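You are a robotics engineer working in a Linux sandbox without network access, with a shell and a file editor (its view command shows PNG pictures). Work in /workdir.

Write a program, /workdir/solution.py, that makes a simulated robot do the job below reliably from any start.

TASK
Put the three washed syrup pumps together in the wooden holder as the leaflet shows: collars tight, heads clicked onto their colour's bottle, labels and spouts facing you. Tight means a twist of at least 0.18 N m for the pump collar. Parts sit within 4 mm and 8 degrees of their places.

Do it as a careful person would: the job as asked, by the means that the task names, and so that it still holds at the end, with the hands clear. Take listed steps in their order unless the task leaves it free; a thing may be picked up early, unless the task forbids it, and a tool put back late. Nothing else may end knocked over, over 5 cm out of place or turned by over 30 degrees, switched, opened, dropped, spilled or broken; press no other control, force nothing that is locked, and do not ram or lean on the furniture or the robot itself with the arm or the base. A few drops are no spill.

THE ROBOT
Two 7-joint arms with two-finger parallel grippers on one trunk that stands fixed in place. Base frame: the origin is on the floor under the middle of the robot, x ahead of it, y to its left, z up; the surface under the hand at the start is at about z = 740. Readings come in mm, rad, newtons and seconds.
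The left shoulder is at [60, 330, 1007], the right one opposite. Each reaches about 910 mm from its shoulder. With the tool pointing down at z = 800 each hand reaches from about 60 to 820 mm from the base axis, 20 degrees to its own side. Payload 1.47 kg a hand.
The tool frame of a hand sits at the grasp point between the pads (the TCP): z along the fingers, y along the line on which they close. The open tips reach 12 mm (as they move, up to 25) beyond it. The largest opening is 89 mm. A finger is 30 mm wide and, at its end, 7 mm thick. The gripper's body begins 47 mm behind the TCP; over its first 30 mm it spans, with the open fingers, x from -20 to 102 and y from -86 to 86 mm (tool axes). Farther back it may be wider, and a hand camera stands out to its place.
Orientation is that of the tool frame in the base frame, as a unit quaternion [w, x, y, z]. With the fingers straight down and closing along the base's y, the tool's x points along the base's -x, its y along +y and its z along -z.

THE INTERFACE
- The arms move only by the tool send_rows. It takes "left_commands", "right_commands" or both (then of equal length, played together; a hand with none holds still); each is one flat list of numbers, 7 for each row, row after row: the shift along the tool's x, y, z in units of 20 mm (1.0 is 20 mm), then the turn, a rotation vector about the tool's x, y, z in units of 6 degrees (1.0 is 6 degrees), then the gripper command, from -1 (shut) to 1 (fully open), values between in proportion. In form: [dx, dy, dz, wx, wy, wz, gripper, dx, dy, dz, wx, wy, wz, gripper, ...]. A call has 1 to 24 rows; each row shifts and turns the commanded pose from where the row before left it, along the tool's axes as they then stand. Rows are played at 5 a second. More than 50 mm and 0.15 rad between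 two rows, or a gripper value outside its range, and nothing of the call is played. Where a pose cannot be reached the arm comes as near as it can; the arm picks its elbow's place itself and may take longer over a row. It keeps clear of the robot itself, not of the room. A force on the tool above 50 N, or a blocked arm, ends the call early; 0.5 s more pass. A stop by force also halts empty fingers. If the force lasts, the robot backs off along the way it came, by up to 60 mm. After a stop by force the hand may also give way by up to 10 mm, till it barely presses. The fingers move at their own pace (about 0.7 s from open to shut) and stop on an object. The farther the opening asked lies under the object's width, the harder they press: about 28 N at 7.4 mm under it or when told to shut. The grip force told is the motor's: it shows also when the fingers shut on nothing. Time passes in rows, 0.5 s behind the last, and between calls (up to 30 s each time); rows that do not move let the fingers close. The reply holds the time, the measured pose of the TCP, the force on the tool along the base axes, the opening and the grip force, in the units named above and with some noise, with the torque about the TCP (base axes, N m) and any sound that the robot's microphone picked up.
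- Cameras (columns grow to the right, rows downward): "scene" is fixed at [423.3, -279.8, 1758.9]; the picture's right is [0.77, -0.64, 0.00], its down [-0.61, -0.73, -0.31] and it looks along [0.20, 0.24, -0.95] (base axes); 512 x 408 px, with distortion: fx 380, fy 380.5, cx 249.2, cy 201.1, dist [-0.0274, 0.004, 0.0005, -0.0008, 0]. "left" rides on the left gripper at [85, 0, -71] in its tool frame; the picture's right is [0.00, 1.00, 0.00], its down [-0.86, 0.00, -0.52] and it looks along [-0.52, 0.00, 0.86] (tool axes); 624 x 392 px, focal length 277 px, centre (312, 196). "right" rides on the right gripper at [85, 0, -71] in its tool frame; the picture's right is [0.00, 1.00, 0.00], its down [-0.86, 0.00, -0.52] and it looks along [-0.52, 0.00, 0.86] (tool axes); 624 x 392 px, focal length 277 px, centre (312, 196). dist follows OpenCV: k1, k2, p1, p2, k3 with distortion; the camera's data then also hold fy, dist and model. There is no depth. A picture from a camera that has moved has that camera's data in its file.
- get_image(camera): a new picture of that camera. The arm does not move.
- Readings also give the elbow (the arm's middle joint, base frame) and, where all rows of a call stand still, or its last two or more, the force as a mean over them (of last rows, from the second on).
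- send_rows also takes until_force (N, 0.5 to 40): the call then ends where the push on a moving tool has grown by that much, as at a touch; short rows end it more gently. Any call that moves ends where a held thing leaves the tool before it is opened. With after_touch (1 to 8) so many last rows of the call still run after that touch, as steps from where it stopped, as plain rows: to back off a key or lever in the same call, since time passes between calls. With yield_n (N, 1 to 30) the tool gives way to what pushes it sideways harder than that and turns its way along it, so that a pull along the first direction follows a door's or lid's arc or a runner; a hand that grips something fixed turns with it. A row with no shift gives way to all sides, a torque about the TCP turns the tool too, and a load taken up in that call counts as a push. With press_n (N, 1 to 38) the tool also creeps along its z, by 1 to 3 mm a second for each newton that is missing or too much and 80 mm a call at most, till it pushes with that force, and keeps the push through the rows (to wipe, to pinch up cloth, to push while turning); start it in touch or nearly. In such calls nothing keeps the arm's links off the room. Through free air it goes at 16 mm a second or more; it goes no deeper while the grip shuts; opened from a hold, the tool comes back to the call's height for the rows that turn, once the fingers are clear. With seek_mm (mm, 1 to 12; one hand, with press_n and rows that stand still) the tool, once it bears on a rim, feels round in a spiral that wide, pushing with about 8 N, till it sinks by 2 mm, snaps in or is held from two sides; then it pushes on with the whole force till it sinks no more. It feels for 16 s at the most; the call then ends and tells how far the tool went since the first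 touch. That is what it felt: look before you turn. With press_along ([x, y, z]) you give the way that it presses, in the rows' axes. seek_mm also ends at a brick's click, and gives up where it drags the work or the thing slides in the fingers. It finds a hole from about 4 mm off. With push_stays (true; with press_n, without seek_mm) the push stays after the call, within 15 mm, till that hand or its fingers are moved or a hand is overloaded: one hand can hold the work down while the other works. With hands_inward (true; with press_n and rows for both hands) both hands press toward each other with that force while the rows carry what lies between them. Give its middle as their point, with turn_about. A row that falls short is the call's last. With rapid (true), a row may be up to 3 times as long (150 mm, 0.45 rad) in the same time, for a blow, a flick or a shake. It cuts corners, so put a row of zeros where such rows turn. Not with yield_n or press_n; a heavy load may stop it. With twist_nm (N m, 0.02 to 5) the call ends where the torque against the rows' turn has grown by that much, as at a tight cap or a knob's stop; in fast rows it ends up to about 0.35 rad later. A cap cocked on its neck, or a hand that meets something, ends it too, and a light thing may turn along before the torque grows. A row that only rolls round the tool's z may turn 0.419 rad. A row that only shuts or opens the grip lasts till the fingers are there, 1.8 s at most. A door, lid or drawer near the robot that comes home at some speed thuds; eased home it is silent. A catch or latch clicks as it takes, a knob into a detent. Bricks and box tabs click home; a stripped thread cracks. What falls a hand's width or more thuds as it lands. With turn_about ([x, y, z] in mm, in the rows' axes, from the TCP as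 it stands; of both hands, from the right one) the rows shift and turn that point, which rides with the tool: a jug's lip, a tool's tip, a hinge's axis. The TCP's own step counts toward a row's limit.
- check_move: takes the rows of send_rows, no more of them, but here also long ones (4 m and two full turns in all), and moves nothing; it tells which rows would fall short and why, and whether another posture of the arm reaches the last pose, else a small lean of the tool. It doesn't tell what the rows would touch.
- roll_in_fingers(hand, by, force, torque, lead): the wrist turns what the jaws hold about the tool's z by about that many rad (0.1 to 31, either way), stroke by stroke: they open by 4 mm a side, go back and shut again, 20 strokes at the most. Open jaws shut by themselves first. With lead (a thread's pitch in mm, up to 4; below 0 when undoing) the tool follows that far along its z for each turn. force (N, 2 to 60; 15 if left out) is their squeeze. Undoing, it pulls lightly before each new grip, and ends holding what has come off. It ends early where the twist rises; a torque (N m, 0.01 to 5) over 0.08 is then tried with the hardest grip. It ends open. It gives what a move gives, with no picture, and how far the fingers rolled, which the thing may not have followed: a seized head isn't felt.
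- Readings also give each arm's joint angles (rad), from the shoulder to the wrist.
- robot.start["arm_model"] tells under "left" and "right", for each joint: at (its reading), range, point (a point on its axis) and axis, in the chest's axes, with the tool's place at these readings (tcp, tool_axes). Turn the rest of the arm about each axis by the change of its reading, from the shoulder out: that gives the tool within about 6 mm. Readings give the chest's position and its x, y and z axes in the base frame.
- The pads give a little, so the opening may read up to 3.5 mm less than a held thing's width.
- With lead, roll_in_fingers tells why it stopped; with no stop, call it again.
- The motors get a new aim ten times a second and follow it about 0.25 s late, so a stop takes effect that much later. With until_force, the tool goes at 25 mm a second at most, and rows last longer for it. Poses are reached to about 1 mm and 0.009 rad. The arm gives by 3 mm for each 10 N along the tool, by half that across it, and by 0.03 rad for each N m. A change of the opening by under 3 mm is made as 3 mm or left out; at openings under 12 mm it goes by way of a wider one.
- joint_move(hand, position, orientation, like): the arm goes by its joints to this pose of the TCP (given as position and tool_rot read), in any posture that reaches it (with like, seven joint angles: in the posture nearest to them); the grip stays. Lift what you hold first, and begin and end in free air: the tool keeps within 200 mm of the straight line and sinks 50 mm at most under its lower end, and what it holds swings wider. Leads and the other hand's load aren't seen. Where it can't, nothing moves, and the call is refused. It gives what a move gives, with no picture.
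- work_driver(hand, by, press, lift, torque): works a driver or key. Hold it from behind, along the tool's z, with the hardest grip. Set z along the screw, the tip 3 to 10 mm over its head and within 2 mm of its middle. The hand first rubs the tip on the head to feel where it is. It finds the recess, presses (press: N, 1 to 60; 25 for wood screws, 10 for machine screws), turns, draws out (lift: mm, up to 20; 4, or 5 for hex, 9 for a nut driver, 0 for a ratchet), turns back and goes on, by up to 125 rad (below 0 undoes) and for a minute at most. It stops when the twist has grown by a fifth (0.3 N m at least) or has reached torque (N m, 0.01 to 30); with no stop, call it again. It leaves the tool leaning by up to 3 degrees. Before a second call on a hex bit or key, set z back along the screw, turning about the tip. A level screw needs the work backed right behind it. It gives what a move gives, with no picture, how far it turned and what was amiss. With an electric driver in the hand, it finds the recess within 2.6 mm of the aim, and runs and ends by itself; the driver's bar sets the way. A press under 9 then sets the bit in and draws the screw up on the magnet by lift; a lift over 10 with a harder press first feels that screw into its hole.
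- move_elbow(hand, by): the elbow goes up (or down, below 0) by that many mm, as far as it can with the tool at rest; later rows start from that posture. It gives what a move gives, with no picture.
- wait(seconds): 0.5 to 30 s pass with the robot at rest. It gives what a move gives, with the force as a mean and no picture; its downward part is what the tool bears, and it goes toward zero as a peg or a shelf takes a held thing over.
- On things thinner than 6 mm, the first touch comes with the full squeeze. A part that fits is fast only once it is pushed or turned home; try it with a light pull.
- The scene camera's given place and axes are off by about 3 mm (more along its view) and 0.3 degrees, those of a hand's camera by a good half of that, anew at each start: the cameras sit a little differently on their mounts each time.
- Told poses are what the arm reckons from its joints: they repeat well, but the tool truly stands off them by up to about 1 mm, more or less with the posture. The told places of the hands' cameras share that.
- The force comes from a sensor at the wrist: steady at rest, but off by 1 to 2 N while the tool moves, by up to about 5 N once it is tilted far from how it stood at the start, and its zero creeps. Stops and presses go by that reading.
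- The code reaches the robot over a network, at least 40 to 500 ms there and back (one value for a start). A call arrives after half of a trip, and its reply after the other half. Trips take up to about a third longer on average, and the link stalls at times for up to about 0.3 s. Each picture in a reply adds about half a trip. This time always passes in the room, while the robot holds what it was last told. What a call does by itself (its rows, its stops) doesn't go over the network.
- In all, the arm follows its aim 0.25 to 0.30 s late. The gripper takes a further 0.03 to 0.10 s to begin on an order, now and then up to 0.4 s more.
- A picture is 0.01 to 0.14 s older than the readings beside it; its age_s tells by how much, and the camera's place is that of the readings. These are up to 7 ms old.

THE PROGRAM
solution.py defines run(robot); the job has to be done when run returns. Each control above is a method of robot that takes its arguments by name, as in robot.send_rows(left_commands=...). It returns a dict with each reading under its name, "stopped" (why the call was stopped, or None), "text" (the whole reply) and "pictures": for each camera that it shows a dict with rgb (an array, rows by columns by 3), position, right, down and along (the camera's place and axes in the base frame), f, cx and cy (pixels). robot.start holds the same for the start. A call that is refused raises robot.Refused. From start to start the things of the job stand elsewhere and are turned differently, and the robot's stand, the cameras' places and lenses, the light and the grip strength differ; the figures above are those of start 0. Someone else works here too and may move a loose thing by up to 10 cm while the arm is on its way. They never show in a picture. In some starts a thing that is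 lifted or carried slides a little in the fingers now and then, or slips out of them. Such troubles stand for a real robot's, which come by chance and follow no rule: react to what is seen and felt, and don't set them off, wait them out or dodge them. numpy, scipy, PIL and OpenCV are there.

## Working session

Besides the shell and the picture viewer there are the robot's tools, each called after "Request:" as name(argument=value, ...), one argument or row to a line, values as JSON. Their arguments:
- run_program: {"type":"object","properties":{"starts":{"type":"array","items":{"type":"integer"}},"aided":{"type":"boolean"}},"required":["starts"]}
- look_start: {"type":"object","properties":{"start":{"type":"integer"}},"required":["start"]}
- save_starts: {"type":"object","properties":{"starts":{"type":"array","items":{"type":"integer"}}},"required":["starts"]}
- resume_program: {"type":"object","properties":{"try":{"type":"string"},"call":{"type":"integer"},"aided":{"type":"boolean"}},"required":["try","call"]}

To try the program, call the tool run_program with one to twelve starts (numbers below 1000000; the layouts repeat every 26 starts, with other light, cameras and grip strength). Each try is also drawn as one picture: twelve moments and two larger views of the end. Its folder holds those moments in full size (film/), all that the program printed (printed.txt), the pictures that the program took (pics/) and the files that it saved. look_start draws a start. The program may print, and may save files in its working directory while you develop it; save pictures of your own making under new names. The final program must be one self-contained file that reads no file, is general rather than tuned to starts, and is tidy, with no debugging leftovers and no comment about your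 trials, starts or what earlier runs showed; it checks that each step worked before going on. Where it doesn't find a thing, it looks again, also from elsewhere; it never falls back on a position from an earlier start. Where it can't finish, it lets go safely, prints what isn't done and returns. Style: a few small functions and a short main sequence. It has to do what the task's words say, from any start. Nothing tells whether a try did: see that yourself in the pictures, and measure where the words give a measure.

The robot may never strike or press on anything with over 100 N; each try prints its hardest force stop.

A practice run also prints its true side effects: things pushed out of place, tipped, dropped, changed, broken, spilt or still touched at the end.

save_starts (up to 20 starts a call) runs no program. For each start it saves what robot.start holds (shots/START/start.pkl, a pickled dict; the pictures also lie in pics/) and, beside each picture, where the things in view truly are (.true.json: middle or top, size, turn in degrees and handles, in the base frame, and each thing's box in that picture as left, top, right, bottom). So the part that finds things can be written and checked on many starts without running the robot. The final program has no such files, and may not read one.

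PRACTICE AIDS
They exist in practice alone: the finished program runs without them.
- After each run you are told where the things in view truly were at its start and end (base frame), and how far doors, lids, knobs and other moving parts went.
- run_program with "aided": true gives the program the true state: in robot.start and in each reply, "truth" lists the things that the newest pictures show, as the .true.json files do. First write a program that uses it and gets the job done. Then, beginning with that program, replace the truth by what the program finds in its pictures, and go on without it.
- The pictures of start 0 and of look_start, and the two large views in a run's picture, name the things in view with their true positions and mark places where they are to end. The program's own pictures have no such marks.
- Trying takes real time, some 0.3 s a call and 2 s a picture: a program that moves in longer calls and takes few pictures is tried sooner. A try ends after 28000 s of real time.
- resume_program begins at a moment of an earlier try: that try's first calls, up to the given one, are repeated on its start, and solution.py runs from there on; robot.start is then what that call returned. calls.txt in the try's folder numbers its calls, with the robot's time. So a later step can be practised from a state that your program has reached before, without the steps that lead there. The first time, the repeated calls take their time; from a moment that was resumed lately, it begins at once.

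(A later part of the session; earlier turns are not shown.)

```bash
cd /workdir && cat src/c_room.py
```

```text
# ---------------------------------------------------------------- clearance and reach

# Upright blocks that cover each thing: middle x and y, half length, half width, corner radius, top.
BLOCKS = {
    'bottle': [(0, 0, 25, 25, 6, 103), (0, 0, 14, 14, 14, 126)],
    'barrel': [(0, 0, 14, 14, 14, 125)],
    'piston': [(0, 0, 6, 6, 6, 64)],
    'collar': [(0, 0, 18, 18, 18, 27)],
    'head': [(0, 0, 13, 13, 13, 24), (30, 0, 20, 3.5, 3.5, 21)],
    'holder': [(0, 0, 38, 135, 0, 36), (0, 0, 12, 157, 0, 3)],
    'stand': [(0, 0, 86, 26, 0, 130), (0, 0, 86, 41, 0, 3)],
    'rack': [(0, 0, 80, 25, 0, 24)],
    'board': [(0, 0, 85, 25, 0, 12)] + [(x, 0, 5, 5, 5, 32) for x in (-58, 0, 58)],
    'leaflet': [(125, 0, 125, 232, 0, 100)] + [(172 + 12 * k, 0, 150 - 12 * k, 216, 0, 140 + 40 * k) for k in range(8)],
}
TABLE_BLOCK = (0, 0, 0, 2000, 2000, 0, TABLE + 1.5)


def blocks_of(things):
    """Rows of x, y, yaw (rad), half length, half width, corner radius, top."""
    rows = []
    for thing in things:
        if is_upright(thing.pose):
            for x, y, *size, top in BLOCKS[thing.kind]:
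                middle = apply(thing.pose, (x, y, top))
                rows.append((*middle[:2], np.radians(yaw_of(thing.pose)), *size, middle[2]))
        else:
            for corners in (apply(thing.pose, solid.corners) for solid in SOLIDS[thing.kind]):
                middle, size, yaw = cv2.minAreaRect(np.float32(corners[:, :2]))
                rows.append((*middle, np.radians(yaw), *np.divide(size, 2), 0, corners[:, 2].max()))
    return np.reshape(rows, (-1, 7))


def distances(points, blocks):
    """From each point to each block; below 0 inside."""
    x, y, yaw, length, width, corner, top = blocks.T
    dx, dy = points[:, :1] - x, points[:, 1:2] - y
    u = np.abs(dx * np.cos(yaw) + dy * np.sin(yaw)) - length + corner
    v = np.abs(dy * np.cos(yaw) - dx * np.sin(yaw)) - width + corner
    beside = np.hypot(np.maximum(u, 0), np.maximum(v, 0)) + np.minimum(np.maximum(u, v), 0) - corner
    above = points[:, 2:] - top
    return np.hypot(np.maximum(beside, 0), np.maximum(above, 0)) + np.minimum(np.maximum(beside, above), 0)


def finger_balls(opening):
    """Balls (x, y, z, radius) in the tool frame that cover the fingers."""
    y, tip = opening / 2, tip_reach(opening)
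    one = [(x, y + 3.5, tip - 4, 4) for x in (-11, -4, 4, 11)]
    one += [(x, y + 6.5, tip - back, 7) for x in (-9, 0, 9) for back in (15, 27, 39)]
    one += [(0, y + 9 + 27 * k, (tip - 48) * (1 - k) - 58 * k, 10) for k in (0, 0.33, 0.67, 1)]
    return np.array([(x, s * y, z, r) for x, y, z, r in one for s in (-1, 1)])


BODY_BALLS = np.array(
    [(x, y, -57, 11) for x in (-11, 11) for y in (-44, -22, 0, 22, 44)]
    + [(0, y, -80, 27) for y in (-30, 0, 30)] + [(0, y, z, 36) for y in (-18, 18) for z in (-110, -135)]
    + [(0, 0, z, 42) for z in (-170, -210, -255)] + [(93, 0, -80, 25), (66, 0, -105, 10)]
    + [(-51, y, z, 9) for y in (-11, 0, 11) for z in (-89, -102, -116)] + [(-37, 0, -94, 14), (0, -46, -172, 14)])


def wrist_of(side, pose):
    """Where the wrist joint stands, and the direction from the tool's axis to it."""
    along, behind = pose[:3, 2], pose[:3, 3] - 247 * pose[:3, 2]
    inward = (SHOULDER[side] - behind) * [1, 1, 0]
    inward -= along * (inward @ along)
    inward /= np.linalg.norm(inward)
    return behind + 76 * inward, inward


def reach_left(side, pose):
    """How much farther the arm could stretch; below 0 where the pose is out of its reach."""
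    wrist, inward = wrist_of(side, pose)
    span = np.linalg.norm(wrist - SHOULDER[side])
    if pose[:3, 0] @ inward > np.cos(np.radians(14)) or span < 190:
        return -1.0
    return 646 - span


def clearance(side, pose, opening, blocks, own):
    """The least room round the hand and wrist. The fingers may come close to what they stand over or are to grip."""
    fingers = finger_balls(opening)
    points = apply(pose, fingers[:, :3])
    beside = blocks[blocks[:, 6] > np.min(points[:, 2] - fingers[:, 3])]
    room = np.min(distances(points, beside) - fingers[:, 3:], initial=99)
    wrist, inward = wrist_of(side, pose)
    across = np.cross(inward, pose[:3, 2])
    points = np.vstack([apply(pose, BODY_BALLS[:, :3]), wrist + 45 * across, wrist - 45 * across])
    radii = np.append(BODY_BALLS[:, 3], [52, 52])
    to_own = np.min(distances(points, own) - radii[:, None])
    return min(room, np.min(distances(points, blocks) - radii[:, None]), 4 * to_own)


def travel_height(things):
    """The height over which nothing stands in the way."""
    return np.max(blocks_of(thing for thing in things if thing.kind in HEIGHT)[:, 6], initial=TABLE + 139) + 18


# ---------------------------------------------------------------- ways to hold a part

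AROUND = np.arange(0, 360, 15)
# Near each part's top: how far down its axis the pads reach, and its width there.
NEAR_TOP = {'bottle': (70, 49), 'barrel': (117, 27), 'piston': (34, 10), 'collar': (4, 35.5), 'head': (4, 26)}
# Near its foot, which leaves the top to the other hand: how far up its axis the pads reach, and its width there.
NEAR_FOOT = {'bottle': (55, 49), 'barrel': (112, 20.5), 'piston': (30, 13), 'collar': (11, 35.5), 'head': (9.5, 17.5)}
# The same for other places at which a lying part can be shifted.
ELSEWHERE = {'bottle': [(95, 49), (136, 27)], 'barrel': [(45, 6.6), (75, 6.6), (147, 27)], 'piston': [(22, 11), (60, 10), (80, 10)],
             'collar': [(28, 35.5), (46, 35.5)], 'head': []}


def offset_from_above(point, yaw, lean, width):
    """The tool pose whose pads reach down to the given point, with the upright line over it well between them."""
    pose = tool_frame((0, 0, 0), yaw, lean)
    corner = apply(pose, (-11 * np.sign(lean + 1e-6), 0, tip_reach(width) - 4)) - 4 * UP
    inset = np.sign(lean + 1e-6) * np.interp(abs(lean), [0, 40, 60], [11, 0, -3])
    return shifted(pose, point - corner - inset * frame(yaw=yaw)[:3, 0])


def offset_from_side(limit, depth, yaw, lean, width):
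    """The tool pose whose pads reach up the axis to a limit, and past the axis by a depth where they lie across it."""
    pose = tool_frame((0, 0, 0), 0, lean)
    corner = apply(pose, (15 * np.sign(lean), 0, tip_reach(width)))
    past = np.interp(abs(lean), [90, 135, 180], [depth, 0, -15])
    limit -= (10 + depth) * max(0, 1 / np.tan(np.radians(min(abs(lean), 90))))
    return frame(yaw=yaw) @ shifted(pose, (past * np.sign(lean), 0, limit) - corner)


def top_holds(part, leans, for_fitting):
    """Holds with which a part can be stood upright: the tool's pose in the part's frame, the width, and a cost."""
    depth, width = NEAR_TOP[part.kind]
    places = [((0, 0, depth), width, AROUND[::6] if part.kind == 'bottle' else AROUND, 0)]
    if part.kind == 'head':
        places = [((0, 0, depth), width, (off, off + 180), abs(off) / 5) for off in (0, -14, 14, -26, 26)]
    if not for_fitting:
        places += {'bottle': [((0, 0, 108), 27, AROUND, 6)],
                   'head': [((35, 0, 9), 6.2, (0, 180), 12), ((18, 0, 3), 62.5, (-90, 90), 25)]}.get(part.kind, [])
    return [(offset_from_above(point, yaw, lean, width), width, cost)
            for point, width, yaws, cost in places for yaw, lean in product(yaws, leans) if tilt_of(part.pose) < 50]


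def side_holds(part, for_hand_over):
    """The same for a part that has fallen over."""
    places, leans = [NEAR_FOOT[part.kind]], [-90, -110, -135, -150, -165, -180]
    if not for_hand_over:
        places, leans = places + ELSEWHERE[part.kind], leans + [-70, 70, 90, 110, 135, 155]
    yaws = AROUND[::6] if part.kind == 'bottle' else AROUND + np.degrees(np.arctan2(part.pose[2, 1], part.pose[2, 0]))
    return [(offset_from_side(limit, depth, yaw, lean, width), width, cost)
            for (limit, width), (depth, cost), yaw, lean in product(places, ((9, 0), (6, 3), (3.5, 6)), yaws, leans)]


# ---------------------------------------------------------------- choosing a grip

HANDY = 25  # the cost up to which a part is fitted from where it stands
TOP_HEAVY = ('barrel', 'piston')  # these don't stand on the table


@dataclass
class Grip:
    """A way to hold a part: the tool's pose in the part's frame, and the width between the pads."""
    side: str
    offset: np.ndarray
    width: float
    opening: float
    cost: float = 0.0


class Site:
    """A part among the other things."""

    def __init__(self, part, others):
        stack = [t for t in others if t.kind in HEIGHT and is_upright(t.pose) and gap(t.pose, part.pose) < 8]
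        self.part, self.rise = part, travel_height(others) - part.corners[:, 2].min()
        self.blocks = np.vstack([TABLE_BLOCK, blocks_of(t for t in others if t not in stack)])
        self.own = blocks_of([part, *stack])

    def awkwardness(self, side, pose, opening):
        """What it costs to bring a hand down to a pose here and to lift the part; infinite where that can't be done."""
        yaw, lean, roll = tool_angles(pose)
        askew = abs(wrap(yaw - outward(side, pose[:3, 3])))
        if not -51 < lean < 63 or abs(roll) > 31 or (abs(lean) > 25 and askew > 110 - lean):
            return np.inf
        stretch = min(reach_left(side, pose), reach_left(side, shifted(pose, UP * self.rise)))
        if stretch < 0 or (room := clearance(side, pose, opening, self.blocks, self.own)) < 3:
            return np.inf
        return 2 * max(0, 16 - room) + 0.3 * max(0, 30 - stretch) + 0.03 * askew + 0.15 * max(0, askew - 140) + 0.3 * abs(roll)

    def cost_of(self, grip, turn=0):
        return self.awkwardness(grip.side, self.part.pose @ frame(yaw=turn) @ grip.offset, grip.opening)

    def best_turn(self, grip):
        """The least cost of a grip here, and the turn of the part that gives it. Only round parts may be turned."""
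        turns = (0,) if self.part.kind in ('bottle', 'head') else range(0, 360, 20)
        return min((self.cost_of(grip, turn), turn) for turn in turns)

    def grips(self, holds, sides=tuple(SHOULDER)):
        """Those of the holds with which the part can be lifted, the best first."""
        grips = []
        for offset, width, cost in holds:
            slant = 180 - tilt_of(self.part.pose @ offset)
            failed = sum(np.trace(offset[:3, :3].T @ tried.offset[:3, :3]) > 2.8 for tried in self.part.tried)
            for side, (spare, narrow) in product(sides if slant < 63 else (), ((20, 0), (11, 8))):
                grips.append(Grip(side, offset, width, min(width + spare, WIDE)))
                grips[-1].cost = self.cost_of(grips[-1]) + cost + narrow + 0.3 * slant + 12 * failed
        return sorted((grip for grip in grips if grip.cost < np.inf), key=lambda grip: grip.cost)

    def carrying_grips(self):
        return self.grips(top_holds(self.part, (0, -10, 10, -20, 20, 30, 40, 50, 60), for_fitting=False))

    def shifting_grips(self):
        return self.grips(side_holds(self.part, for_hand_over=False))

    def hand_over_grips(self):
        return self.grips(side_holds(self.part, for_hand_over=True), ['left'])


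def fitting_grip(part, seat, others):
    """The best grip of the right hand that takes a part from where it stands to its seat, or None."""
    holds = top_holds(part, (0, -10, 10, -20, 20, 30) if part.kind in TOP_HEAVY else (0,), for_fitting=True)
    grips, there = Site(part, others).grips(holds, ['right'])[:16], Site(Thing(part.kind, seat), others)
    for grip in grips:
        grip.cost += there.best_turn(grip)[0]
    return min((grip for grip in grips if grip.cost < np.inf), key=lambda grip: grip.cost, default=None)


def taking_grip(kind, giving):
    """The grip with which the right hand takes a part from the left: above the left's pads, and across them."""
    yaw, (depth, width) = tool_angles(giving.offset)[0], NEAR_TOP[kind]
    yaw = 180 * round((yaw - 135) / 180) if kind == 'head' else yaw - 90
    return Grip('right', offset_from_above(UP * max(depth, NEAR_FOOT[kind][0] + 4), yaw, 0, width), width, width + 20)


def free_spots(things, near):
    """Places on the table that the right hand reaches from above, the roomy and near ones first."""
    holder = next(t for t in things if t.kind == 'holder')
    spots = np.array([(x, y, TABLE + 1) for x in range(330, 740, 25) for y in holder.pose[1, 3] + np.arange(-500, 500, 25)])
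    room = distances(spots, blocks_of(things)).min(axis=1)
    usable = (room > 45) & (np.linalg.norm(spots - SHOULDER['right'], axis=1) < 690)
    order = np.argsort(0.1 * np.linalg.norm(spots - near, axis=1)[usable] - np.minimum(room[usable], 95))
    return (spots[usable][order] - UP)[:36:3]


def plan_standing(part, grip, seat, others, later):
    """The cost and pose of a free spot on which a part so held can be stood, to be fitted from there later on."""
    best = (np.inf, None)
    for spot, turn in product(free_spots(later, part.middle), (0, -30, 30, -60, 60, -90, 90)):
        moved = Thing(part.kind, frame(spot, outward(grip.side, spot) + turn - tool_angles(grip.offset)[0]))
        cost = Site(moved, others).cost_of(grip)
        if cost < best[0] and (then := fitting_grip(moved, seat, later)) and cost + then.cost < best[0]:
            best = (cost + then.cost, moved.pose)
            if best[0] < 15:
                break
    return best


def plan_laying(part, grip, others):
    """A pose in which a fallen part so held can be laid down, for the left hand to hand it over from there; or None."""
    tilt, level = tilt_of(part.pose), np.cross(UP, part.pose[:3, 2])
    flat = nudged((0, 0, 0, *level / np.linalg.norm(level) * ((180 if tilt > 135 else 90) - tilt))) @ part.pose
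    for spot, turn in product(free_spots(others, (420, 100, TABLE)), (0, 45, -45, 90, -90, 135, -135, 180)):
        moved = Thing(part.kind, frame(yaw=turn - tool_angles(flat @ grip.offset)[0]) @ flat)
        moved.pose = shifted(moved.pose, spot - (*moved.middle[:2], moved.corners[:, 2].min()))
        site = Site(moved, others)
        if site.cost_of(grip) < HANDY and distances(moved.corners, blocks_of(others)).min() > 15:
            if any(then.cost < HANDY for then in site.hand_over_grips()):
                return moved.pose
    return None


def plan_relay(part, seat, others, later):
    """A grip for a part, and the pose in which to set it down; that is None where it is to be handed over."""
    site = Site(part, others)
    for grip in site.carrying_grips()[:40:4] if part.kind not in TOP_HEAVY else []:
        cost, pose = plan_standing(part, grip, seat, others, later)
        if cost < HANDY:
            return grip, pose
    if not is_upright(part.pose):
        handing, shifting = site.hand_over_grips(), site.shifting_grips()
        if handing and handing[0].cost < shifting[0].cost + 20:
            return handing[0], None
        for grip in shifting[:20:4]:
            if (pose := plan_laying(part, grip, others)) is not None:
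                return grip, pose
    raise Trouble(f'there is no way to take the {part.kind}')
```

```bash
cd /workdir && cat src/d_hand.py src/g_bench.py
```

```text
# ---------------------------------------------------------------- moving a hand

def line(side, start, end, step=40.0):
    """Poses from start to end, a row apart. The wrist turns the way round that keeps it off its stop."""
    ends = []
    for pose in (start, end):
        yaw, lean, roll = tool_angles(pose)
        ahead = outward(side, pose[:3, 3])
        ends.append(np.array([*pose[:3, 3], ahead + wrap(yaw - ahead), lean, roll]))
    if abs(wrap(ends[1][3] - ends[0][3])) < 10:
        ends[1][3] = ends[0][3] + wrap(ends[1][3] - ends[0][3])
    change = ends[1] - ends[0]
    count = int(max(np.linalg.norm(change[:3]) / step, np.linalg.norm(change[3:]) / 8)) + 1
    return [tool_frame(p[:3], *p[3:]) for p in np.linspace(*ends, count + 1)[1:]]


class Hand:
    def __init__(self, robot, side):
        self.robot, self.side, self.reply = robot, side, robot.start
        self.asked, self.mount_error = WIDE, np.eye(4)
        self.part = self.grip = self.origin = None

    def reading(self, name):
        return self.reply[f'{self.side}_{name}']

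    @property
    def pose(self):
        pose = frame(self.reading('position'))
        pose[:3, :3] = Rotation.from_quat(np.roll(self.reading('tool_rot'), -1)).as_matrix()
        return pose

    def play(self, poses, **options):
        """Goes through the poses, and tells whether it got to the last without being stopped."""
        steps = [np.linalg.inv(a) @ b for a, b in zip([self.pose] + poses, poses)]
        rows = [[*s[:3, 3] / 20, *Rotation.from_matrix(s[:3, :3]).as_rotvec(degrees=True) / 6, 2 * self.asked / WIDE - 1]
                for s in steps]
        for first in range(0, len(rows), 24):
            commands = {f'{self.side}_commands': np.ravel(rows[first:first + 24]).tolist()}
            self.reply = self.robot.send_rows(**commands, **options)
            self.follow_part()
            if self.reply['stopped']:
                return False
        return True

    def follow_part(self):
        if self.part:
            self.part.pose = self.pose @ np.linalg.inv(self.grip.offset)
            if self.reading('opening') < self.grip.width - 5:
                part, self.part = self.part, None
                part.lost = True
                raise Trouble(f'the {part.kind} slipped out of the fingers')

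    def move(self, *poses, within=3.0):
        """Goes through free air, and corrects the last pose till it is within so many mm."""
        path = [pose for start, end in zip([self.pose, *poses], poses) for pose in line(self.side, start, end)]
        for _ in range(4):
            if not self.play(path + [poses[-1]]):
                raise Trouble(f'the {self.side} hand was stopped: {self.reply["stopped"]}')
            miss = np.linalg.norm(apply(self.pose, (0, 0, 40)) - apply(poses[-1], (0, 0, 40)))
            if miss < within:
                return
            path = line(self.side, self.pose, poses[-1])
        if miss > 3:
            raise Short(f'the {self.side} hand fell short by {miss:.0f} mm')

    def feel(self, pose, force=5.0, step=3.0):
        """Goes slowly to a pose or to a touch, and tells by how many mm it stayed short of that pose."""
        way = (pose - self.pose)[:3, 3]
        self.play(line(self.side, self.pose, pose, step), until_force=force)
        return (pose - self.pose)[:3, 3] @ way / np.linalg.norm(way)

    def rise(self, by):
        """Goes up; along the axis of a held part, if that leans as in a hole."""
        way = self.part.pose[:3, 2] if self.part and tilt_of(self.part.pose) < 50 else UP
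        self.play(line(self.side, self.pose, shifted(self.pose, way * by), 15))

    def open_to(self, opening):
        self.asked = min(opening, WIDE)
        self.play([self.pose])

    def close_on(self, part, grip):
        """Feels its way to the grip, which stands open a little short of the part, and shuts it."""
        self.grip, goal = grip, part.pose @ grip.offset
        if self.feel(goal, step=5) > 3:
            raise Trouble(f'the fingers met something on their way to the {part.kind}')
        self.open_to(0)
        if abs(self.reading('opening') - grip.width) > 4:
            raise Trouble(f'the fingers missed the {part.kind}')
        self.part, self.origin = part, part.pose
        part.pose = shifted(part.pose, goal[:3, 1] * (goal[:3, 1] @ (self.pose - goal)[:3, 3]))
        grip.offset = np.linalg.inv(part.pose) @ self.pose

    def let_go(self):
        self.part = None
        self.open_to(self.grip.opening)

    def roll(self, by, torque, lead):
        """Screws what stands between the fingers by so many rad or up to the torque, and tells how far."""
        self.reply = self.robot.roll_in_fingers(hand=self.side, by=by, force=15, torque=torque, lead=lead)
        self.asked = self.reading('opening')
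        return abs(self.reply['fingers rolled'])

    def take_posture(self, pose):
        quaternion = np.roll(Rotation.from_matrix(pose[:3, :3]).as_quat(), 1)
        self.reply = self.robot.joint_move(hand=self.side, position=pose[:3, 3].tolist(), orientation=quaternion.tolist(),
                                           like=[0, 0, 0, 1.8, 0, 1.3, 0])
        self.follow_part()

    def look(self):
        picture = self.robot.get_image(camera=self.side)['pictures'][self.side]
        return View(picture, self.pose, self.reading('opening'), self.mount_error)

    def lowest(self, pose):
        """The height of the lowest point of the hand, or of what it holds, with the tool at this pose."""
        points = apply(pose, [*product((-15, 15), (-50, 50), (25,)), (112, 0, -60)])
        if self.part:
            points = np.vstack([points, Thing(self.part.kind, pose @ np.linalg.inv(self.grip.offset)).corners])
        return points[:, 2].min()


# ---------------------------------------------------------------- the table and what stands on it

PARK = {'left': tool_frame((300, 500, 1080), 35), 'right': tool_frame((300, -500, 1080), -35)}
MEETING = frame((450, 0, 1100), 90, -65)  # a part's pose as it passes from hand to hand, its x toward the left one
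LOOKOUTS = {'left': [(400, 290), (560, 350), (700, 290), (700, 50), (560, 110), (400, 50)],
            'right': [(400, -440), (560, -500), (700, -440), (700, -190), (560, -250), (400, -190)]}
INVENTORY = [(kind, None, 3 if kind in HEIGHT else 1) for kind in ('barrel', 'bottle', 'rack', 'board', 'piston', 'collar')]
INVENTORY += [('head', colour, 1) for colour in COLOURS]


class Bench:
    """What is known of the things on the table, and the hands that work there."""

    def __init__(self, robot):
        self.hands = {side: Hand(robot, side) for side in SHOULDER}
        self.left, self.right = self.hands.values()
        self.things, self.holder, self.last_seen = [], None, {}
        self.pumps = {colour: [] for colour in COLOURS}
        self.lookouts = cycle([(0, 0, 0), (-45, 60, 25), (-45, -60, -25)])

    def others(self, thing):
        return [other for other in self.things if other is not thing]

    def fitted(self):
        return [part for pump in self.pumps.values() for part in pump]

    def loose(self, *kinds):
        return [thing for thing in self.things if thing.kind in kinds and thing not in self.fitted()]

    def missing(self):
        return [(kind, colour) for kind, colour, count in INVENTORY
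                for _ in range(count - sum(t.kind == kind and colour in (None, t.colour) for t in self.things))]

    def seat(self, kind, colour):
        """Where a part belongs, with its label or spout toward the robot."""
        pocket = self.holder.pose @ frame((0, POCKET_PITCH * (1 - COLOURS.index(colour)), 0), yaw=180)
        return at_height(pocket, SEAT[kind])

    def open_seats(self, kind):
        return {colour: self.seat(kind, colour) for colour, pump in self.pumps.items() if len(pump) == KINDS.index(kind)}

    # ------------------------------------------------------------ getting about

    def travel(self, hand, goal):
        """Brings a hand over a pose, high enough to pass over everything, with the other hand out of its way."""
        for other in self.hands.values():
            if other is not hand and gap(other.pose, PARK[other.side]) > 30:
                self.cross(other, PARK[other.side])
        self.cross(hand, goal)

    def cross(self, hand, goal):
        top = travel_height(self.others(hand.part))
        start, end = (shifted(pose, UP * max(0, top - hand.lowest(pose))) for pose in (hand.pose, goal))
        hub = SHOULDER[hand.side] + 400 * frame(yaw=outward(hand.side, start[:3, 3] / 2 + end[:3, 3] / 2))[:3, 0]
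        between = [shifted(pose, (hub - pose[:3, 3]) * [1, 1, 0]) for pose in (start, end)]
        direct = min(reach_left(hand.side, pose) for pose in line(hand.side, start, end)) >= -1
        try:
            hand.move(start, *([] if direct else between), end)
        except Short:
            hand.play(line(hand.side, hand.pose, shifted(hand.pose, 70 * UP)))
            hand.take_posture(shifted(between[1], 70 * UP))
            hand.move(end)

    # ------------------------------------------------------------ looking

    def look_over(self):
        """Views of the whole table, from other places than the last time."""
        (dx, dy, yaw), views = next(self.lookouts), []
        for side, hand in self.hands.items():
            hand.asked = WIDE
            for x, y in LOOKOUTS[side]:
                self.travel(hand, tool_frame((x + dx, y + dy, 1000), yaw, 31))
                views.append(hand.look())
        return views

    def calibrate(self, views):
        """Finds the empty holder, and corrects by it both cameras and the views that they took."""
        if not (holder := find('holder', None, views, [])):
            raise Trouble('the holder is not to be seen')
        self.things, close = [holder, Thing('leaflet', holder.pose @ frame((255, 0, 0)))], []
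        for yaw in (-100, 0, 90, 170):
            self.travel(self.right, tool_frame(holder.pose[:3, 3], yaw))
            close.append(self.right.look())
        self.right.mount_error = fit(holder, close, [], (2, 3, 0, 0, 0, 0.5), camera_spread=CAMERA_SPREAD)
        left = views[:len(LOOKOUTS['left'])]
        for view in views[len(left):]:
            view.camera = view.camera @ self.right.mount_error
        self.left.mount_error = fit(holder, left, [], np.zeros(6), camera_spread=CAMERA_SPREAD)
        self.holder = holder
        return close

    def find_standing(self, views):
        """Adds those of the missing things that stand as such things do. Parts that were lost are left to search."""
        for kind, colour in self.missing():
            if kind not in self.last_seen and (thing := find(kind, colour, views, self.things)):
                self.things.append(thing)
            if len(self.loose('barrel')) == 3 and not self.loose('stand') and not self.last_seen:
                self.things.append(stand_under(self.loose('barrel')))

    def search(self, kind, colour, views):
        """Seeks a part that may lie anyhow, by a close look wherever the views hint at it."""
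        near = self.last_seen.get(kind, self.holder.pose[:3, 3])
        guesses = [find(kind, colour, views, self.things), *toned_places(kind, colour, views, self.things, near)]
        guesses += [Thing(kind, seat, colour) for seat in self.open_seats(kind).values()]
        hints = [match_near(guess, seen, self.things) for guess in filter(None, guesses) if (seen := nearest_views(views, guess.middle, 5))]
        examined = []
        for _, hint in sorted(hints, key=lambda hint: -hint[0]):
            if len(examined) < 4 and all(np.linalg.norm(hint.middle - other.middle) > 25 and merit < SURE for merit, other in examined):
                examined.append((self.examine(hint, nearest_views(views, hint.middle, 2)), hint))
        merit, part = max(examined, key=lambda match: match[0], default=(0, None))
        if merit > LIKELY:
            self.things.append(part)

    def examine(self, part, views=()):
        """Looks at a part from all round to learn how it lies, and tells the merit of that match."""
        others, views = self.others(part), list(views)
        side, poses = viewpoints(part, others)
        hand = self.hands[side]
        for pose in poses:
            hand.asked = WIDE
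            self.travel(hand, pose)
            hand.feel(pose, step=10)
            views.append(hand.look())
        merit, match = match_near(part, views, others, tries=6) if views else (0, part)
        part.pose, part.colour, part.score = match.pose, part.colour if part.kind == 'head' else None, match.score
        settle(part)
        return merit

    def survey(self):
        """Looks over the table, forgets what is no longer in its place, and seeks all that is missing."""
        views = self.look_over()
        close = [] if self.holder else self.calibrate(views)
        for thing in self.loose('rack', 'board', *HEIGHT):
            if thing.lost or not self.confirm(thing, nearest_views(views, thing.middle)):
                self.things.remove(thing)
                self.last_seen.update({thing.kind: thing.middle} if thing.kind in HEIGHT else {})
        self.find_standing(views)
        if self.missing():
            views += self.look_over()
            self.find_standing(views)
        for kind, colour in self.missing():
            if kind in HEIGHT:
                self.search(kind, colour, views)
        for bottle in self.loose('bottle'):
            read_label(bottle, views + close, self.others(bottle))

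    def confirm(self, thing, views, spread=None):
        """Tells whether the views show a thing about where it is thought to be, and corrects its pose by them."""
        seen, upright = Thing(thing.kind, thing.pose, thing.colour), is_upright(thing.pose)
        fit(seen, views, self.others(thing), spread or (SPREAD[thing.kind] if upright else FALLEN_SPREAD))
        if not upright:
            settle(seen)
        if seen.score > CONFIRMED:
            thing.pose = seen.pose
        return seen.score > CONFIRMED

    def see_again(self, thing, views, spread=None):
        if not self.confirm(thing, views, spread):
            thing.lost = True
            raise Trouble(f'the {thing.kind} is not where it was')

    def check_around(self, view):
        for thing in self.loose('bottle', 'collar', 'head'):
            if gap(thing.pose, view.camera) < 300 and has_gone(thing, view, self.others(thing)):
                raise Trouble(f'a {thing.kind} has been moved')

    def see_held(self, hand, view, doubt=1):
        """Corrects the grip by how the held part shows, since it may have slid or swung in the fingers."""
        part, level = hand.part, frame(apply(hand.pose, (0, 0, 12)), tool_angles(hand.pose)[0])
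        swing = {'piston': 0.5, 'head': 2.5}.get(part.kind, 1)
        seen = Thing(part.kind, part.pose, part.colour)
        fit(seen, [view], [], (0.5 * doubt, 0.3, 5, 0.3, swing * doubt, 3 if part.kind == 'head' else 0.3), pivot=level)
        if seen.score > FOUND:
            part.pose, hand.grip.offset = seen.pose, np.linalg.inv(seen.pose) @ hand.pose

    # ------------------------------------------------------------ handling

    def take(self, part, grip):
        """Looks at a part from high up and from close by, and grips it."""
        hand = self.hands[grip.side]
        hand.asked = WIDE
        part.tried.append(grip)
        self.travel(hand, part.pose @ grip.offset)
        far = hand.look()
        self.check_around(far)
        self.see_again(part, [far])
        across = (part.pose @ grip.offset)[:3, 1]
        above = (UP - across * across[2]) * (part.corners[:, 2].max() + 10 - hand.lowest(part.pose @ grip.offset))
        hand.asked = grip.opening
        if hand.pose[2, 3] > shifted(part.pose @ grip.offset, above)[2, 3] + 15:
            hand.move(shifted(part.pose @ grip.offset, above))
            near = hand.look()
            self.see_again(part, [near])
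            self.see_again(part, [far, near])
        hand.move(shifted(part.pose @ grip.offset, above), within=0.6)
        part.lost = True
        hand.close_on(part, grip)
        part.lost = False

    def set_down(self, hand, pose):
        part = hand.part
        self.travel(hand, pose @ hand.grip.offset)
        self.see_held(hand, hand.look())
        hand.move(at_height(pose @ hand.grip.offset, hand.pose[2, 3]), within=0.6)
        if hand.feel(shifted(pose @ hand.grip.offset, UP * -4), force=4, step=5) > 20:
            raise Trouble(f'something is in the way of the {part.kind}')
        hand.let_go()
        part.pose = at_height(part.pose, pose[2, 3])

    def hand_over(self):
        """The left hand passes a part that it holds by the foot to the right one, which then holds it upright."""
        left, right, part = self.left, self.right, self.left.part
        self.travel(left, PARK['left'])
        self.see_held(left, left.look(), doubt=3)
        grip = taking_grip(part.kind, left.grip)
        right.open_to(grip.opening)
        try:
            left.take_posture(MEETING @ frame(yaw=-tool_angles(left.grip.offset)[0]) @ left.grip.offset)
            right.take_posture(part.pose @ grip.offset @ frame(-100 * UP))
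            right.move(part.pose @ grip.offset @ frame(-45 * UP), within=0.6)
            right.close_on(part, grip)
            left.let_go()
            right.origin = frame(free_spots(self.others(part), MEETING[:3, 3])[0], -tool_angles(grip.offset)[0])
        finally:
            self.part_hands()
        self.see_held(right, right.look(), doubt=3)

    def part_hands(self):
        for hand in (self.left, self.right):
            if not hand.part:
                hand.open_to(max(hand.asked, hand.reading('opening') + 10))
        for hand in (self.left, self.right):
            hand.move(hand.pose @ frame(-70 * UP))
        for hand in (self.right, self.left):
            hand.take_posture(PARK[hand.side])

    def free_hands(self):
        """Puts back what a hand still holds, or else opens it where it is."""
        for hand in self.hands.values():
            if hand.part:
                self.set_down(hand, hand.origin)
            elif hand.grip and hand.asked < hand.grip.opening:
                hand.let_go()
```

```bash
cd /workdir && cat src/h_task.py dev.py sol_dev.py t_plan2.py
```

```text
# ---------------------------------------------------------------- the steps of the leaflet

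# For each part, the heights of its foot: level with what takes it, far enough in to be let go, and at best.
DEPTHS = {kind: TABLE + np.array(heights) for kind, heights in {
    'bottle': (35.5, 22, 4), 'barrel': (130, 48, 21), 'piston': (139, 124, 112), 'collar': (149, 127, 123.5), 'head': (173, 172, 169)}.items()}
FEEL_ROUND = [(0, 0), (0, 0), (1.2, 0), (-1.2, 0), (0, 1.2), (0, -1.2), (1.6, 1.6), (-1.6, -1.6), (1.6, -1.6), (-1.6, 1.6)]
IN_PUMP = {'holder': (1, 1, 0, 0, 0, 0.3), 'bottle': (1, 1, 0.4, 0.3, 0.3, 1), 'barrel': (1.2, 1.2, 0.4, 0.5, 0.5, 0),
           'collar': (1.2, 1.2, 0.4, 0.5, 0.5, 0)}


def top_of(part):
    return apply(part.pose, (0, 0, HEIGHT[part.kind]))


def look_at_seat(bench, pose):
    """A view of a pump from a little behind the pose in which the hand is to work on it."""
    hand, back = bench.right, -frame(yaw=tool_angles(pose)[0])[:3, 0]
    high = shifted(pose, UP * (travel_height(bench.others(hand.part)) - hand.lowest(pose)))
    steps = [step for step in (35, 20, 0) if step == 0 or reach_left('right', shifted(high, step * back)) > 3]
    bench.travel(hand, shifted(pose, steps[0] * back))
    return hand.look()


def centred_seat(bench, kind, colour):
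    """A part's seat, on the axis of the topmost wide part of its pump."""
    seat, wide = bench.seat(kind, colour), [part for part in bench.pumps[colour][:KINDS.index(kind)] if part.kind != 'piston']
    return shifted(seat, (top_of(wide[-1]) - seat[:3, 3]) * [1, 1, 0]) if wide else seat


def insert(bench, colour):
    """Brings the held part over its seat and feels it in."""
    hand, part, kind = bench.right, bench.right.part, bench.right.part.kind
    base = [thing for thing in [bench.holder, *bench.pumps[colour]] if thing.kind != 'piston'][-1]
    entry, inside, deepest = DEPTHS[kind]
    turn = frame(yaw=Site(Thing(kind, bench.seat(kind, colour)), bench.others(part)).best_turn(hand.grip)[1])
    for attempt, offset in enumerate(FEEL_ROUND):
        if attempt < 2:
            view = look_at_seat(bench, bench.seat(kind, colour) @ turn @ hand.grip.offset)
            bench.see_held(hand, view)
            bench.see_again(base, [view], IN_PUMP[base.kind])
        over = shifted(centred_seat(bench, kind, colour) @ turn, (*offset, 0))
        if attempt < 2:
            bench.travel(hand, over @ hand.grip.offset)
        hand.move(at_height(over, entry + (30 if kind == 'collar' else 12)) @ hand.grip.offset, within=0.4)
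        if hand.feel(at_height(over, entry - 4) @ hand.grip.offset, step=4) < 2:
            hand.feel(at_height(over, deepest) @ hand.grip.offset, force=3, step=3)
        if part.pose[2, 3] < inside:
            return
        hand.rise(entry + 8 - part.pose[2, 3])
    raise Trouble(f'the {kind} would not go in')


def tighten(bench, colour):
    """Screws the collar down to the torque. If that comes too soon, the collar is cocked, and it is undone again."""
    hand, axis, rolled = bench.right, centred_seat(bench, 'collar', colour)[:2, 3], 0
    hand.move(tool_frame((*axis, TABLE + 152), tool_angles(hand.pose)[0]), within=0.4)
    for _ in range(3):
        rolled += hand.roll(25, torque=0.27, lead=2.7)
        if 'rose to the torque' in hand.reply['text']:
            if rolled > 12:
                return
            break
    hand.roll(-min(rolled + 2, 25), torque=0.5, lead=-2.7)
    hand.let_go()
    raise Trouble('the collar does not screw on')


def click_on(bench):
    hand = bench.right
    for _ in range(24):
        hand.play([shifted(hand.pose, UP * -2)])
        push = hand.reading('wrist_force')[2]
        if 'snap' in hand.reply['text']:
            return hand.rise(0.3 * push)
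        if push > 44:
            break
    raise Trouble('the head does not click')


def inspect(bench, part, colour):
    """Checks that a part shows in its seat, from another side too if need be."""
    seat, hand = centred_seat(bench, part.kind, colour), bench.right
    ahead = outward('right', seat[:3, 3])
    part.pose = seat @ frame(yaw=yaw_of(part.pose) - yaw_of(seat))
    for pose in (hand.pose, tool_frame(seat[:3, 3], ahead + 60), tool_frame(seat[:3, 3], ahead - 60)):
        seen = Thing(part.kind, part.pose, part.colour)
        fit(seen, [look_at_seat(bench, pose)], bench.others(part), (0.8, 0.8, 3, 0.7, 0.7, 8 if part.kind == 'head' else 3))
        if seen.score > CONFIRMED and abs(seen.pose[2, 3] - seat[2, 3]) < 5:
            part.pose = at_height(seen.pose, seat[2, 3])
            return
    part.lost = True
    raise Trouble(f'the {part.kind} does not sit in its place')


def straighten(bench, colour):
    """Turns a pump's head till its spout faces the robot."""
    head, seat, hand = bench.pumps[colour][-1], bench.seat('head', colour), bench.right
    for _ in range(3):
        error = wrap(yaw_of(seat) - yaw_of(head.pose))
        if abs(error) < 3.5 or not (grip := fitting_grip(head, seat, bench.others(head))):
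            break
        bench.take(head, grip)
        hand.part = None
        head.pose = head.pose @ frame(yaw=yaw_of(seat) - yaw_of(head.pose))
        hand.move(head.pose @ grip.offset)
        hand.let_go()
        inspect(bench, head, colour)
    if abs(wrap(yaw_of(seat) - yaw_of(head.pose))) > 6:
        raise Trouble(f'the {colour} spout does not face the front')


def find_label(bench, bottle):
    """Looks at a bottle's faces in turn, as far as the right hand reaches them."""
    for yaw in yaw_of(bottle.pose) + np.arange(0, 360, 90):
        pose = tool_frame((*bottle.pose[:2, 3], travel_height(bench.things) + 25), yaw)
        if bottle.colour is None and reach_left('right', pose) > 0:
            bench.right.asked = WIDE
            bench.travel(bench.right, pose)
            views = [bench.right.look()]
            bench.see_again(bottle, views)
            read_label(bottle, views, bench.others(bottle))


def before_fitting(bench, part):
    """The other things as they will stand when a part's turn comes."""
    step = KINDS.index(part.kind)
    coming = [Thing(kind, bench.seat(kind, colour)) for colour, pump in bench.pumps.items()
              for kind in KINDS[len(pump):step + (part.kind == 'head' and colour != part.colour)]]
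    return [thing for thing in bench.others(part) if thing not in bench.loose(*KINDS[:step])] + coming


def relay(bench, part, seat):
    """Takes a part one step nearer to being fitted: to a free spot, and from hand to hand if it has fallen over."""
    others, later, fallen = bench.others(part), before_fitting(bench, part), not is_upright(part.pose)
    grip, pose = plan_relay(part, seat, others, later)
    hand = bench.hands[grip.side]
    bench.take(part, grip)
    hand.rise(30)
    if pose is None:
        bench.hand_over()
        if part.kind in TOP_HEAVY:
            return
        hand = bench.right
        pose = plan_standing(part, hand.grip, seat, others, later)[1]
    bench.set_down(hand, hand.origin if pose is None else pose)
    part.tried.clear()
    if fallen and bench.examine(part) < LIKELY:
        part.lost = True
        raise Trouble(f'the {part.kind} is not where it was put')


def ease_of(part, others):
    """The cost of the best grip on a part. A fallen one may be in the way, and so ranks first."""
    site = Site(part, others)
    if is_upright(part.pose):
        return min((grip.cost for grip in site.carrying_grips()), default=np.inf)
    return min((grip.cost - 100 for grip in site.carrying_grips() + site.shifting_grips()), default=np.inf)


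def clear_the_way(bench):
    """Carries off the small parts that the growing pumps would hem in."""
    for part in bench.loose('collar', 'head'):
        if distances(part.pose[None, :3, 3], blocks_of([bench.holder])).min() < 220:
            if ease_of(part, bench.others(part)) + 15 < ease_of(part, before_fitting(bench, part)):
                relay(bench, part, bench.seat(part.kind, part.colour or 'red'))


def pick_up(bench, part):
    """Gets a part into the right hand, ready to be fitted, and tells the colour of the pump that it is for."""
    for _ in range(6):
        if part.kind == 'bottle' and is_upright(part.pose):
            find_label(bench, part)
        colour = part.colour or next(iter(bench.open_seats(part.kind)))
        seat = bench.seat(part.kind, colour)
        grip = fitting_grip(part, seat, bench.others(part))
        if grip and (part.colour or part.kind != 'bottle') and (grip.cost < HANDY or part.kind in TOP_HEAVY):
            bench.take(part, grip)
            bench.right.rise(30)
        else:
            relay(bench, part, seat)
        if bench.right.part:
            return colour
    raise Trouble(f'the {part.kind} does not come to hand')


def mount(bench, part):
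    for colour, seat in bench.open_seats(part.kind).items():
        if part.kind in TOP_HEAVY and np.linalg.norm(part.middle - Thing(part.kind, seat).middle) < 6:
            return bench.pumps[colour].append(part)  # it has dropped into its seat
    colour = pick_up(bench, part)
    insert(bench, colour)
    if part.kind == 'head':
        click_on(bench)
    bench.right.let_go()
    if part.kind == 'collar':
        tighten(bench, colour)
    if part.kind in ('collar', 'head'):  # it is fast now, whatever the pictures say
        bench.pumps[colour].append(part)
    inspect(bench, part, colour)
    if part not in bench.fitted():
        bench.pumps[colour].append(part)


def assemble(bench):
    while (step := min(len(pump) for pump in bench.pumps.values())) < len(KINDS):
        kind = KINDS[step]
        if kind == 'bottle':
            clear_the_way(bench)
        if not bench.loose(kind):
            raise Trouble(f'a {kind} is not to be seen')
        mount(bench, min(bench.loose(kind), key=lambda part: ease_of(part, bench.others(part))))
    for colour in COLOURS:
        straighten(bench, colour)


def leave(bench):
    bench.free_hands()
    for hand in bench.hands.values():
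        bench.cross(hand, PARK[hand.side])


def run(robot):
    bench = Bench(robot)
    for hand in bench.hands.values():
        hand.take_posture(PARK[hand.side])
    setbacks = []
    while setbacks.count(len(bench.fitted())) < 7:
        try:
            bench.free_hands()
            bench.survey()
            assemble(bench)
            break
        except (Trouble, robot.Refused) as trouble:
            print(f'Setback: {trouble}.')
            setbacks.append(len(bench.fitted()))
    leave(bench)
    for colour, pump in bench.pumps.items():
        if len(pump) < len(KINDS):
            print(f'Not done: the {colour} pump lacks its {", ".join(KINDS[len(pump):])}.')
"""Development wrapper: logs what core does."""
import sys,os,time,pickle,traceback,re
sys.path.insert(0,'/workdir')
import numpy as np,core
np.set_printoptions(precision=1,suppress=True,linewidth=200)
def install(robot):
    log=open('log.txt','w');state={'n':0,'clock':0,'k':0}
    def say(*a): print(f"[{state['n']} {state['clock']:.0f}s]",*a,file=log,flush=True)
    class R:
        start=robot.start;Refused=robot.Refused
        def __getattr__(s,name):
            f=getattr(robot,name)
            def call(**kw):
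                state['n']+=1;r=f(**kw);state['clock']=r.get('clock',state['clock'])
                extra=[l for l in r['text'].split('\n') if l and not re.match(r'(left|right)[_ ](mean|position|tool_rot|wrist_force|torque|opening|gripper_force|joint|elbow)|chest|clock',l)]
                extra=[e for e in extra if not re.match('(left|right)_mean|send_rows',e)]
                if name!='get_image' and (extra or r.get('stopped')): say('   !',str(r.get('stopped'))[:60] if 'changed by as much' not in str(r.get('stopped')) else 'touch',' | '.join(e[:160] for e in extra if not e.startswith('stopped')))
                return r
            return call
    def short(x):
        if isinstance(x,core.Thing): return f'{x.kind}:{x.colour}@{x.pose[:3,3]}'
        if isinstance(x,core.Grip): return f'grip({x.side},w{x.width},o{x.opening},c{x.cost:.0f})'
        if isinstance(x,core.Hand): return x.side
        if isinstance(x,np.ndarray): return str(x[:3,3]) if x.shape==(4,4) else str(x)
        if isinstance(x,(str,int,float)): return str(x)
        return ''
    def trace(owner,name):
        f=getattr(owner,name,None)
        if f is None: return
        def g(*a,**k):
            say(name,*filter(None,map(short,a)))
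            try: return f(*a,**k)
            except core.Trouble as e:
                if not getattr(e,'told',0): say('TROUBLE',e);e.told=1
                raise
        setattr(owner,name,g)
    for n in ('mount','relay','insert','tighten','click_on','inspect','straighten'): trace(core,n)
    for n in ('take','set_down','survey','hand_over'): trace(core.Bench,n)
    match0=core.match_near
    def match_near(guess,views,known,**k):
        m,t=match0(guess,views,known,**k);close=sys._getframe(1).f_code.co_name=='examine'
        if close:
            state['k']+=1;say(f'  examine#{state["k"]}',t.kind,'guess',guess.middle,'->',t.middle,f'merit {m:.2f} edge {t.score:.2f} tilt {core.tilt_of(t.pose):.0f} views {len(views)}')
            pickle.dump(dict(caller='examine',kind=t.kind,colour=t.colour,before=guess.pose,after=t.pose,score=t.score,spread=None,pivot=None,others=[(o.kind,o.pose) for o in known],views=[(v.n,v.side,v.camera,v.tool,v.opening) for v in views]),open(f'fit{state["k"]:03d}.pkl','wb'))
        else: state.setdefault('hints',[]).append(f'{m:.2f}@{t.middle.round()}')
        return m,t
    core.match_near=match_near
    search0=core.Bench.search
    def search(b,kind,colour,views):
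        say('search',kind,colour);state['hints']=[]
        pickle.dump((kind,colour,b.things,b.last_seen,[(v.n,v.side,v.camera,v.tool,v.opening) for v in views]),open(f'search{state["n"]}.pkl','wb'))
        search0(b,kind,colour,views);say('  hints',' '.join(sorted(state['hints'])[::-1][:5]))
    core.Bench.search=search
    post0=core.Hand.take_posture
    def take_posture(h,pose):
        post0(h,pose);say('  posture',h.side,pose[:3,3],np.array(h.reading('joint angles')))
    core.Hand.take_posture=take_posture
    rng=np.random.default_rng(int(robot.start['pictures']['scene']['rgb'].astype(int).sum())%100000) if robot.start.get('pictures',{}).get('scene') else np.random.default_rng(1)
    import json;todo=json.load(open('/workdir/inject.json'))
    rise0=core.Hand.rise
    def rise(h,by):
        rise0(h,by);state['lifted']=by==30 and h.part and h.part.kind in todo and core.is_upright(h.part.pose) and rng.random()<0.6
    core.Hand.rise=rise
    def keep(bench):
        pickle.dump((bench.things,bench.holder,bench.pumps,{s:h.mount_error for s,h in bench.hands.items()},{s:h.asked for s,h in bench.hands.items()},bench.last_seen),open(f'state{state["n"]}.pkl','wb'))
    mount0=core.mount;survey00=core.Bench.survey
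    def mount(bench,part): keep(bench);mount0(bench,part)
    def survey(bench): keep(bench);survey00(bench)
    core.mount=mount;core.Bench.survey=survey
    find0=core.find
    def find(kind,*a):
        t=find0(kind,*a);say('  find',kind,*([short(t),f'{t.score:.2f} tilt {core.tilt_of(t.pose):.0f} yaw {core.yaw_of(t.pose):.0f}'] if t else ['NONE']));return t
    core.find=find
    fit0=core.fit
    def fit(thing,views,others,spread,pivot=None,**k):
        p0=thing.pose.copy();r=fit0(thing,views,others,spread,pivot,**k);caller=sys._getframe(1).f_code.co_name
        if caller=='confirm': caller=sys._getframe(2).f_code.co_name;caller=sys._getframe(3).f_code.co_name if caller=='see_again' else caller
        if caller not in('find','match_near'):
            B=np.eye(3) if pivot is None else pivot[:3,:3];c=(0,0,core.HEIGHT.get(thing.kind,0))
            d=B.T@(core.apply(thing.pose,c)-core.apply(p0,c));rv=B.T@core.Rotation.from_matrix(thing.pose[:3,:3]@p0[:3,:3].T).as_rotvec(degrees=True)
            state['k']+=1
            say(f'  fit#{state["k"]} {caller} {thing.kind} {thing.score:.2f} top',core.apply(thing.pose,c),'d',d,'r',rv,f'tilt {core.tilt_of(thing.pose):.1f} yaw {core.yaw_of(thing.pose):.0f}',*(['cam',r[:3,3]] if k else []))
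            pickle.dump(dict(caller=caller,kind=thing.kind,colour=thing.colour,before=p0,after=thing.pose,score=thing.score,spread=spread,pivot=pivot,others=[(o.kind,o.pose) for o in others],views=[(v.n,v.side,v.camera,v.tool,v.opening) for v in views]),open(f'fit{state["k"]:03d}.pkl','wb'))
        return r
    core.fit=fit
    look0=core.Hand.look
    def look(h):
        v=look0(h);v.n=state['n'];v.side=h.side;v.opening=h.reading('opening');return v
    core.Hand.look=look
    feel0=core.Hand.feel
    def feel(h,pose,*a,**k):
        r=feel0(h,pose,*a,**k);say('  feel',pose[:3,3],'err',h.pose[:3,3]-pose[:3,3],'F',np.array(h.reading('wrist_force')),'op',h.reading('opening'),core.tool_angles(h.pose).round());return r
    core.Hand.feel=feel
    open0=core.Hand.open_to
    def open_to(h,o):
        open0(h,o);say('  open',round(o,1),'->',h.reading('opening'),h.pose[:3,3],'F',np.array(h.reading('wrist_force')))
    core.Hand.open_to=open_to
    play0=core.Hand.play
    def play(h,poses,**k):
        if state.get('lifted') and h.part and len(poses)>3:
            state['lifted']=False;todo.remove(h.part.kind);n=min(len(poses)-2,int(rng.choice([2,3,3,4,5,6,8,11])));part=h.part
            steps=[np.linalg.inv(a)@c for a,c in zip([h.pose]+poses,poses[:n+2])]
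            rows=[[*s[:3,3]/20,*core.Rotation.from_matrix(s[:3,:3]).as_rotvec(degrees=True)/6,-1 if j<n else 2*(h.grip.width+8)/89-1] for j,s in enumerate(steps)]
            h.robot.send_rows(**{h.side+'_commands':np.ravel(rows).tolist()});say('INJECT drop',part.kind,'row',n)
            h.reply=h.robot.send_rows(**{h.side+'_commands':[0,0,0,0,0,0,-1]});h.follow_part()
        r=play0(h,poses,**k)
        if abs(h.reading('joint angles')[4])>2: say('  wound',h.side,np.array(h.reading('joint angles')))
        if sys._getframe(1).f_code.co_name=='click_on': say('  press',h.pose[:3,3],'F',np.array(h.reading('wrist_force')))
        return r
    core.Hand.play=play
    return R(),say
def resume(robot,path,then=None,resurvey=False):
    r,say=install(robot);init0=core.Bench.__init__;survey0=core.Bench.survey;posture0=core.Hand.take_posture
    def init(b,robot):
        init0(b,robot);b.things,b.holder,b.pumps,errors,asked,b.last_seen=pickle.load(open('/workdir/runs/'+path,'rb'))
        for s,h in b.hands.items(): h.mount_error,h.asked=errors[s],asked[s]
    def survey(b):
        core.Bench.survey=survey0;core.Hand.take_posture=posture0
        if resurvey: survey0(b)
    core.Bench.__init__=init;core.Bench.survey=survey;core.Hand.take_posture=lambda *a:0
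    try:
        if then: b=core.Bench(r);survey(b);then(b,say)
        else: core.run(r)
    except Exception as e:
        say(traceback.format_exc());print('EXC',repr(e))
def run(robot):
    r,say=install(robot);t0=time.time()
    try: core.run(r)
    except Exception as e:
        say(traceback.format_exc());print('EXC',repr(e))
    say('END real',round(time.time()-t0))
import sys
sys.path.insert(0,'/workdir')
from dev import run
"""Planner check: one part lies fallen at a random place near its way."""
from t_plan import *
def fall(T,kind,rng):
    holder=[t for t in T if t.kind=='holder'][0]
    t=rng.choice([t for t in T if t.kind==kind]);src=t.pose[:3,3].copy()
    while 1:
        at=src+(holder.pose[:3,3]-src)*rng.uniform(0,0.7)+rng.normal(0,50,3)
        state={'bottle':[(90,0)],'barrel':[(85,0)],'piston':[(93,0)],'collar':[(90,0),(180,0)],'head':[(180,0),(12,90),(12,-90),(8,67)]}[kind]
        p,r=state[rng.integers(len(state))];t.pose=frame(at,rng.uniform(0,360),p,r);t.pose=shifted(t.pose,(*(at-t.middle)[:2],TABLE-t.corners[:,2].min()))
        if distances(t.corners,blocks_of([o for o in T if o is not t])).min()>0 and at[0]>300: return t
if __name__=='__main__':
  for s in range(int(sys.argv[1]),int(sys.argv[2]),2):
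    out=[]
    for kind in KINDS:
        T=truthlay.layout(s);rng=np.random.default_rng(s*5+len(kind));b=Fake(T);b.relays=0;t0=time.time()
        for k in KINDS[:KINDS.index(kind)]:
            for t,c in zip(b.loose(k),COLOURS): t.pose=b.seat(k,c);b.pumps[c].append(t)
        t=fall(T,kind,rng);at=t.middle;tl=tilt_of(t.pose);near=distances(t.corners,blocks_of(b.others(t))).min()
        try: pick_up(b,t);out.append(f'{kind[:3]} {b.relays} {time.time()-t0:.0f}s')
        except Trouble as e: out.append(f'{kind} FAIL {at} tilt {tl:.0f} near {near:.0f} grips {len(Site(t,b.others(t)).shifting_grips())} {str(e)[:12]}')
    print(s,' | '.join(out),flush=True)
```

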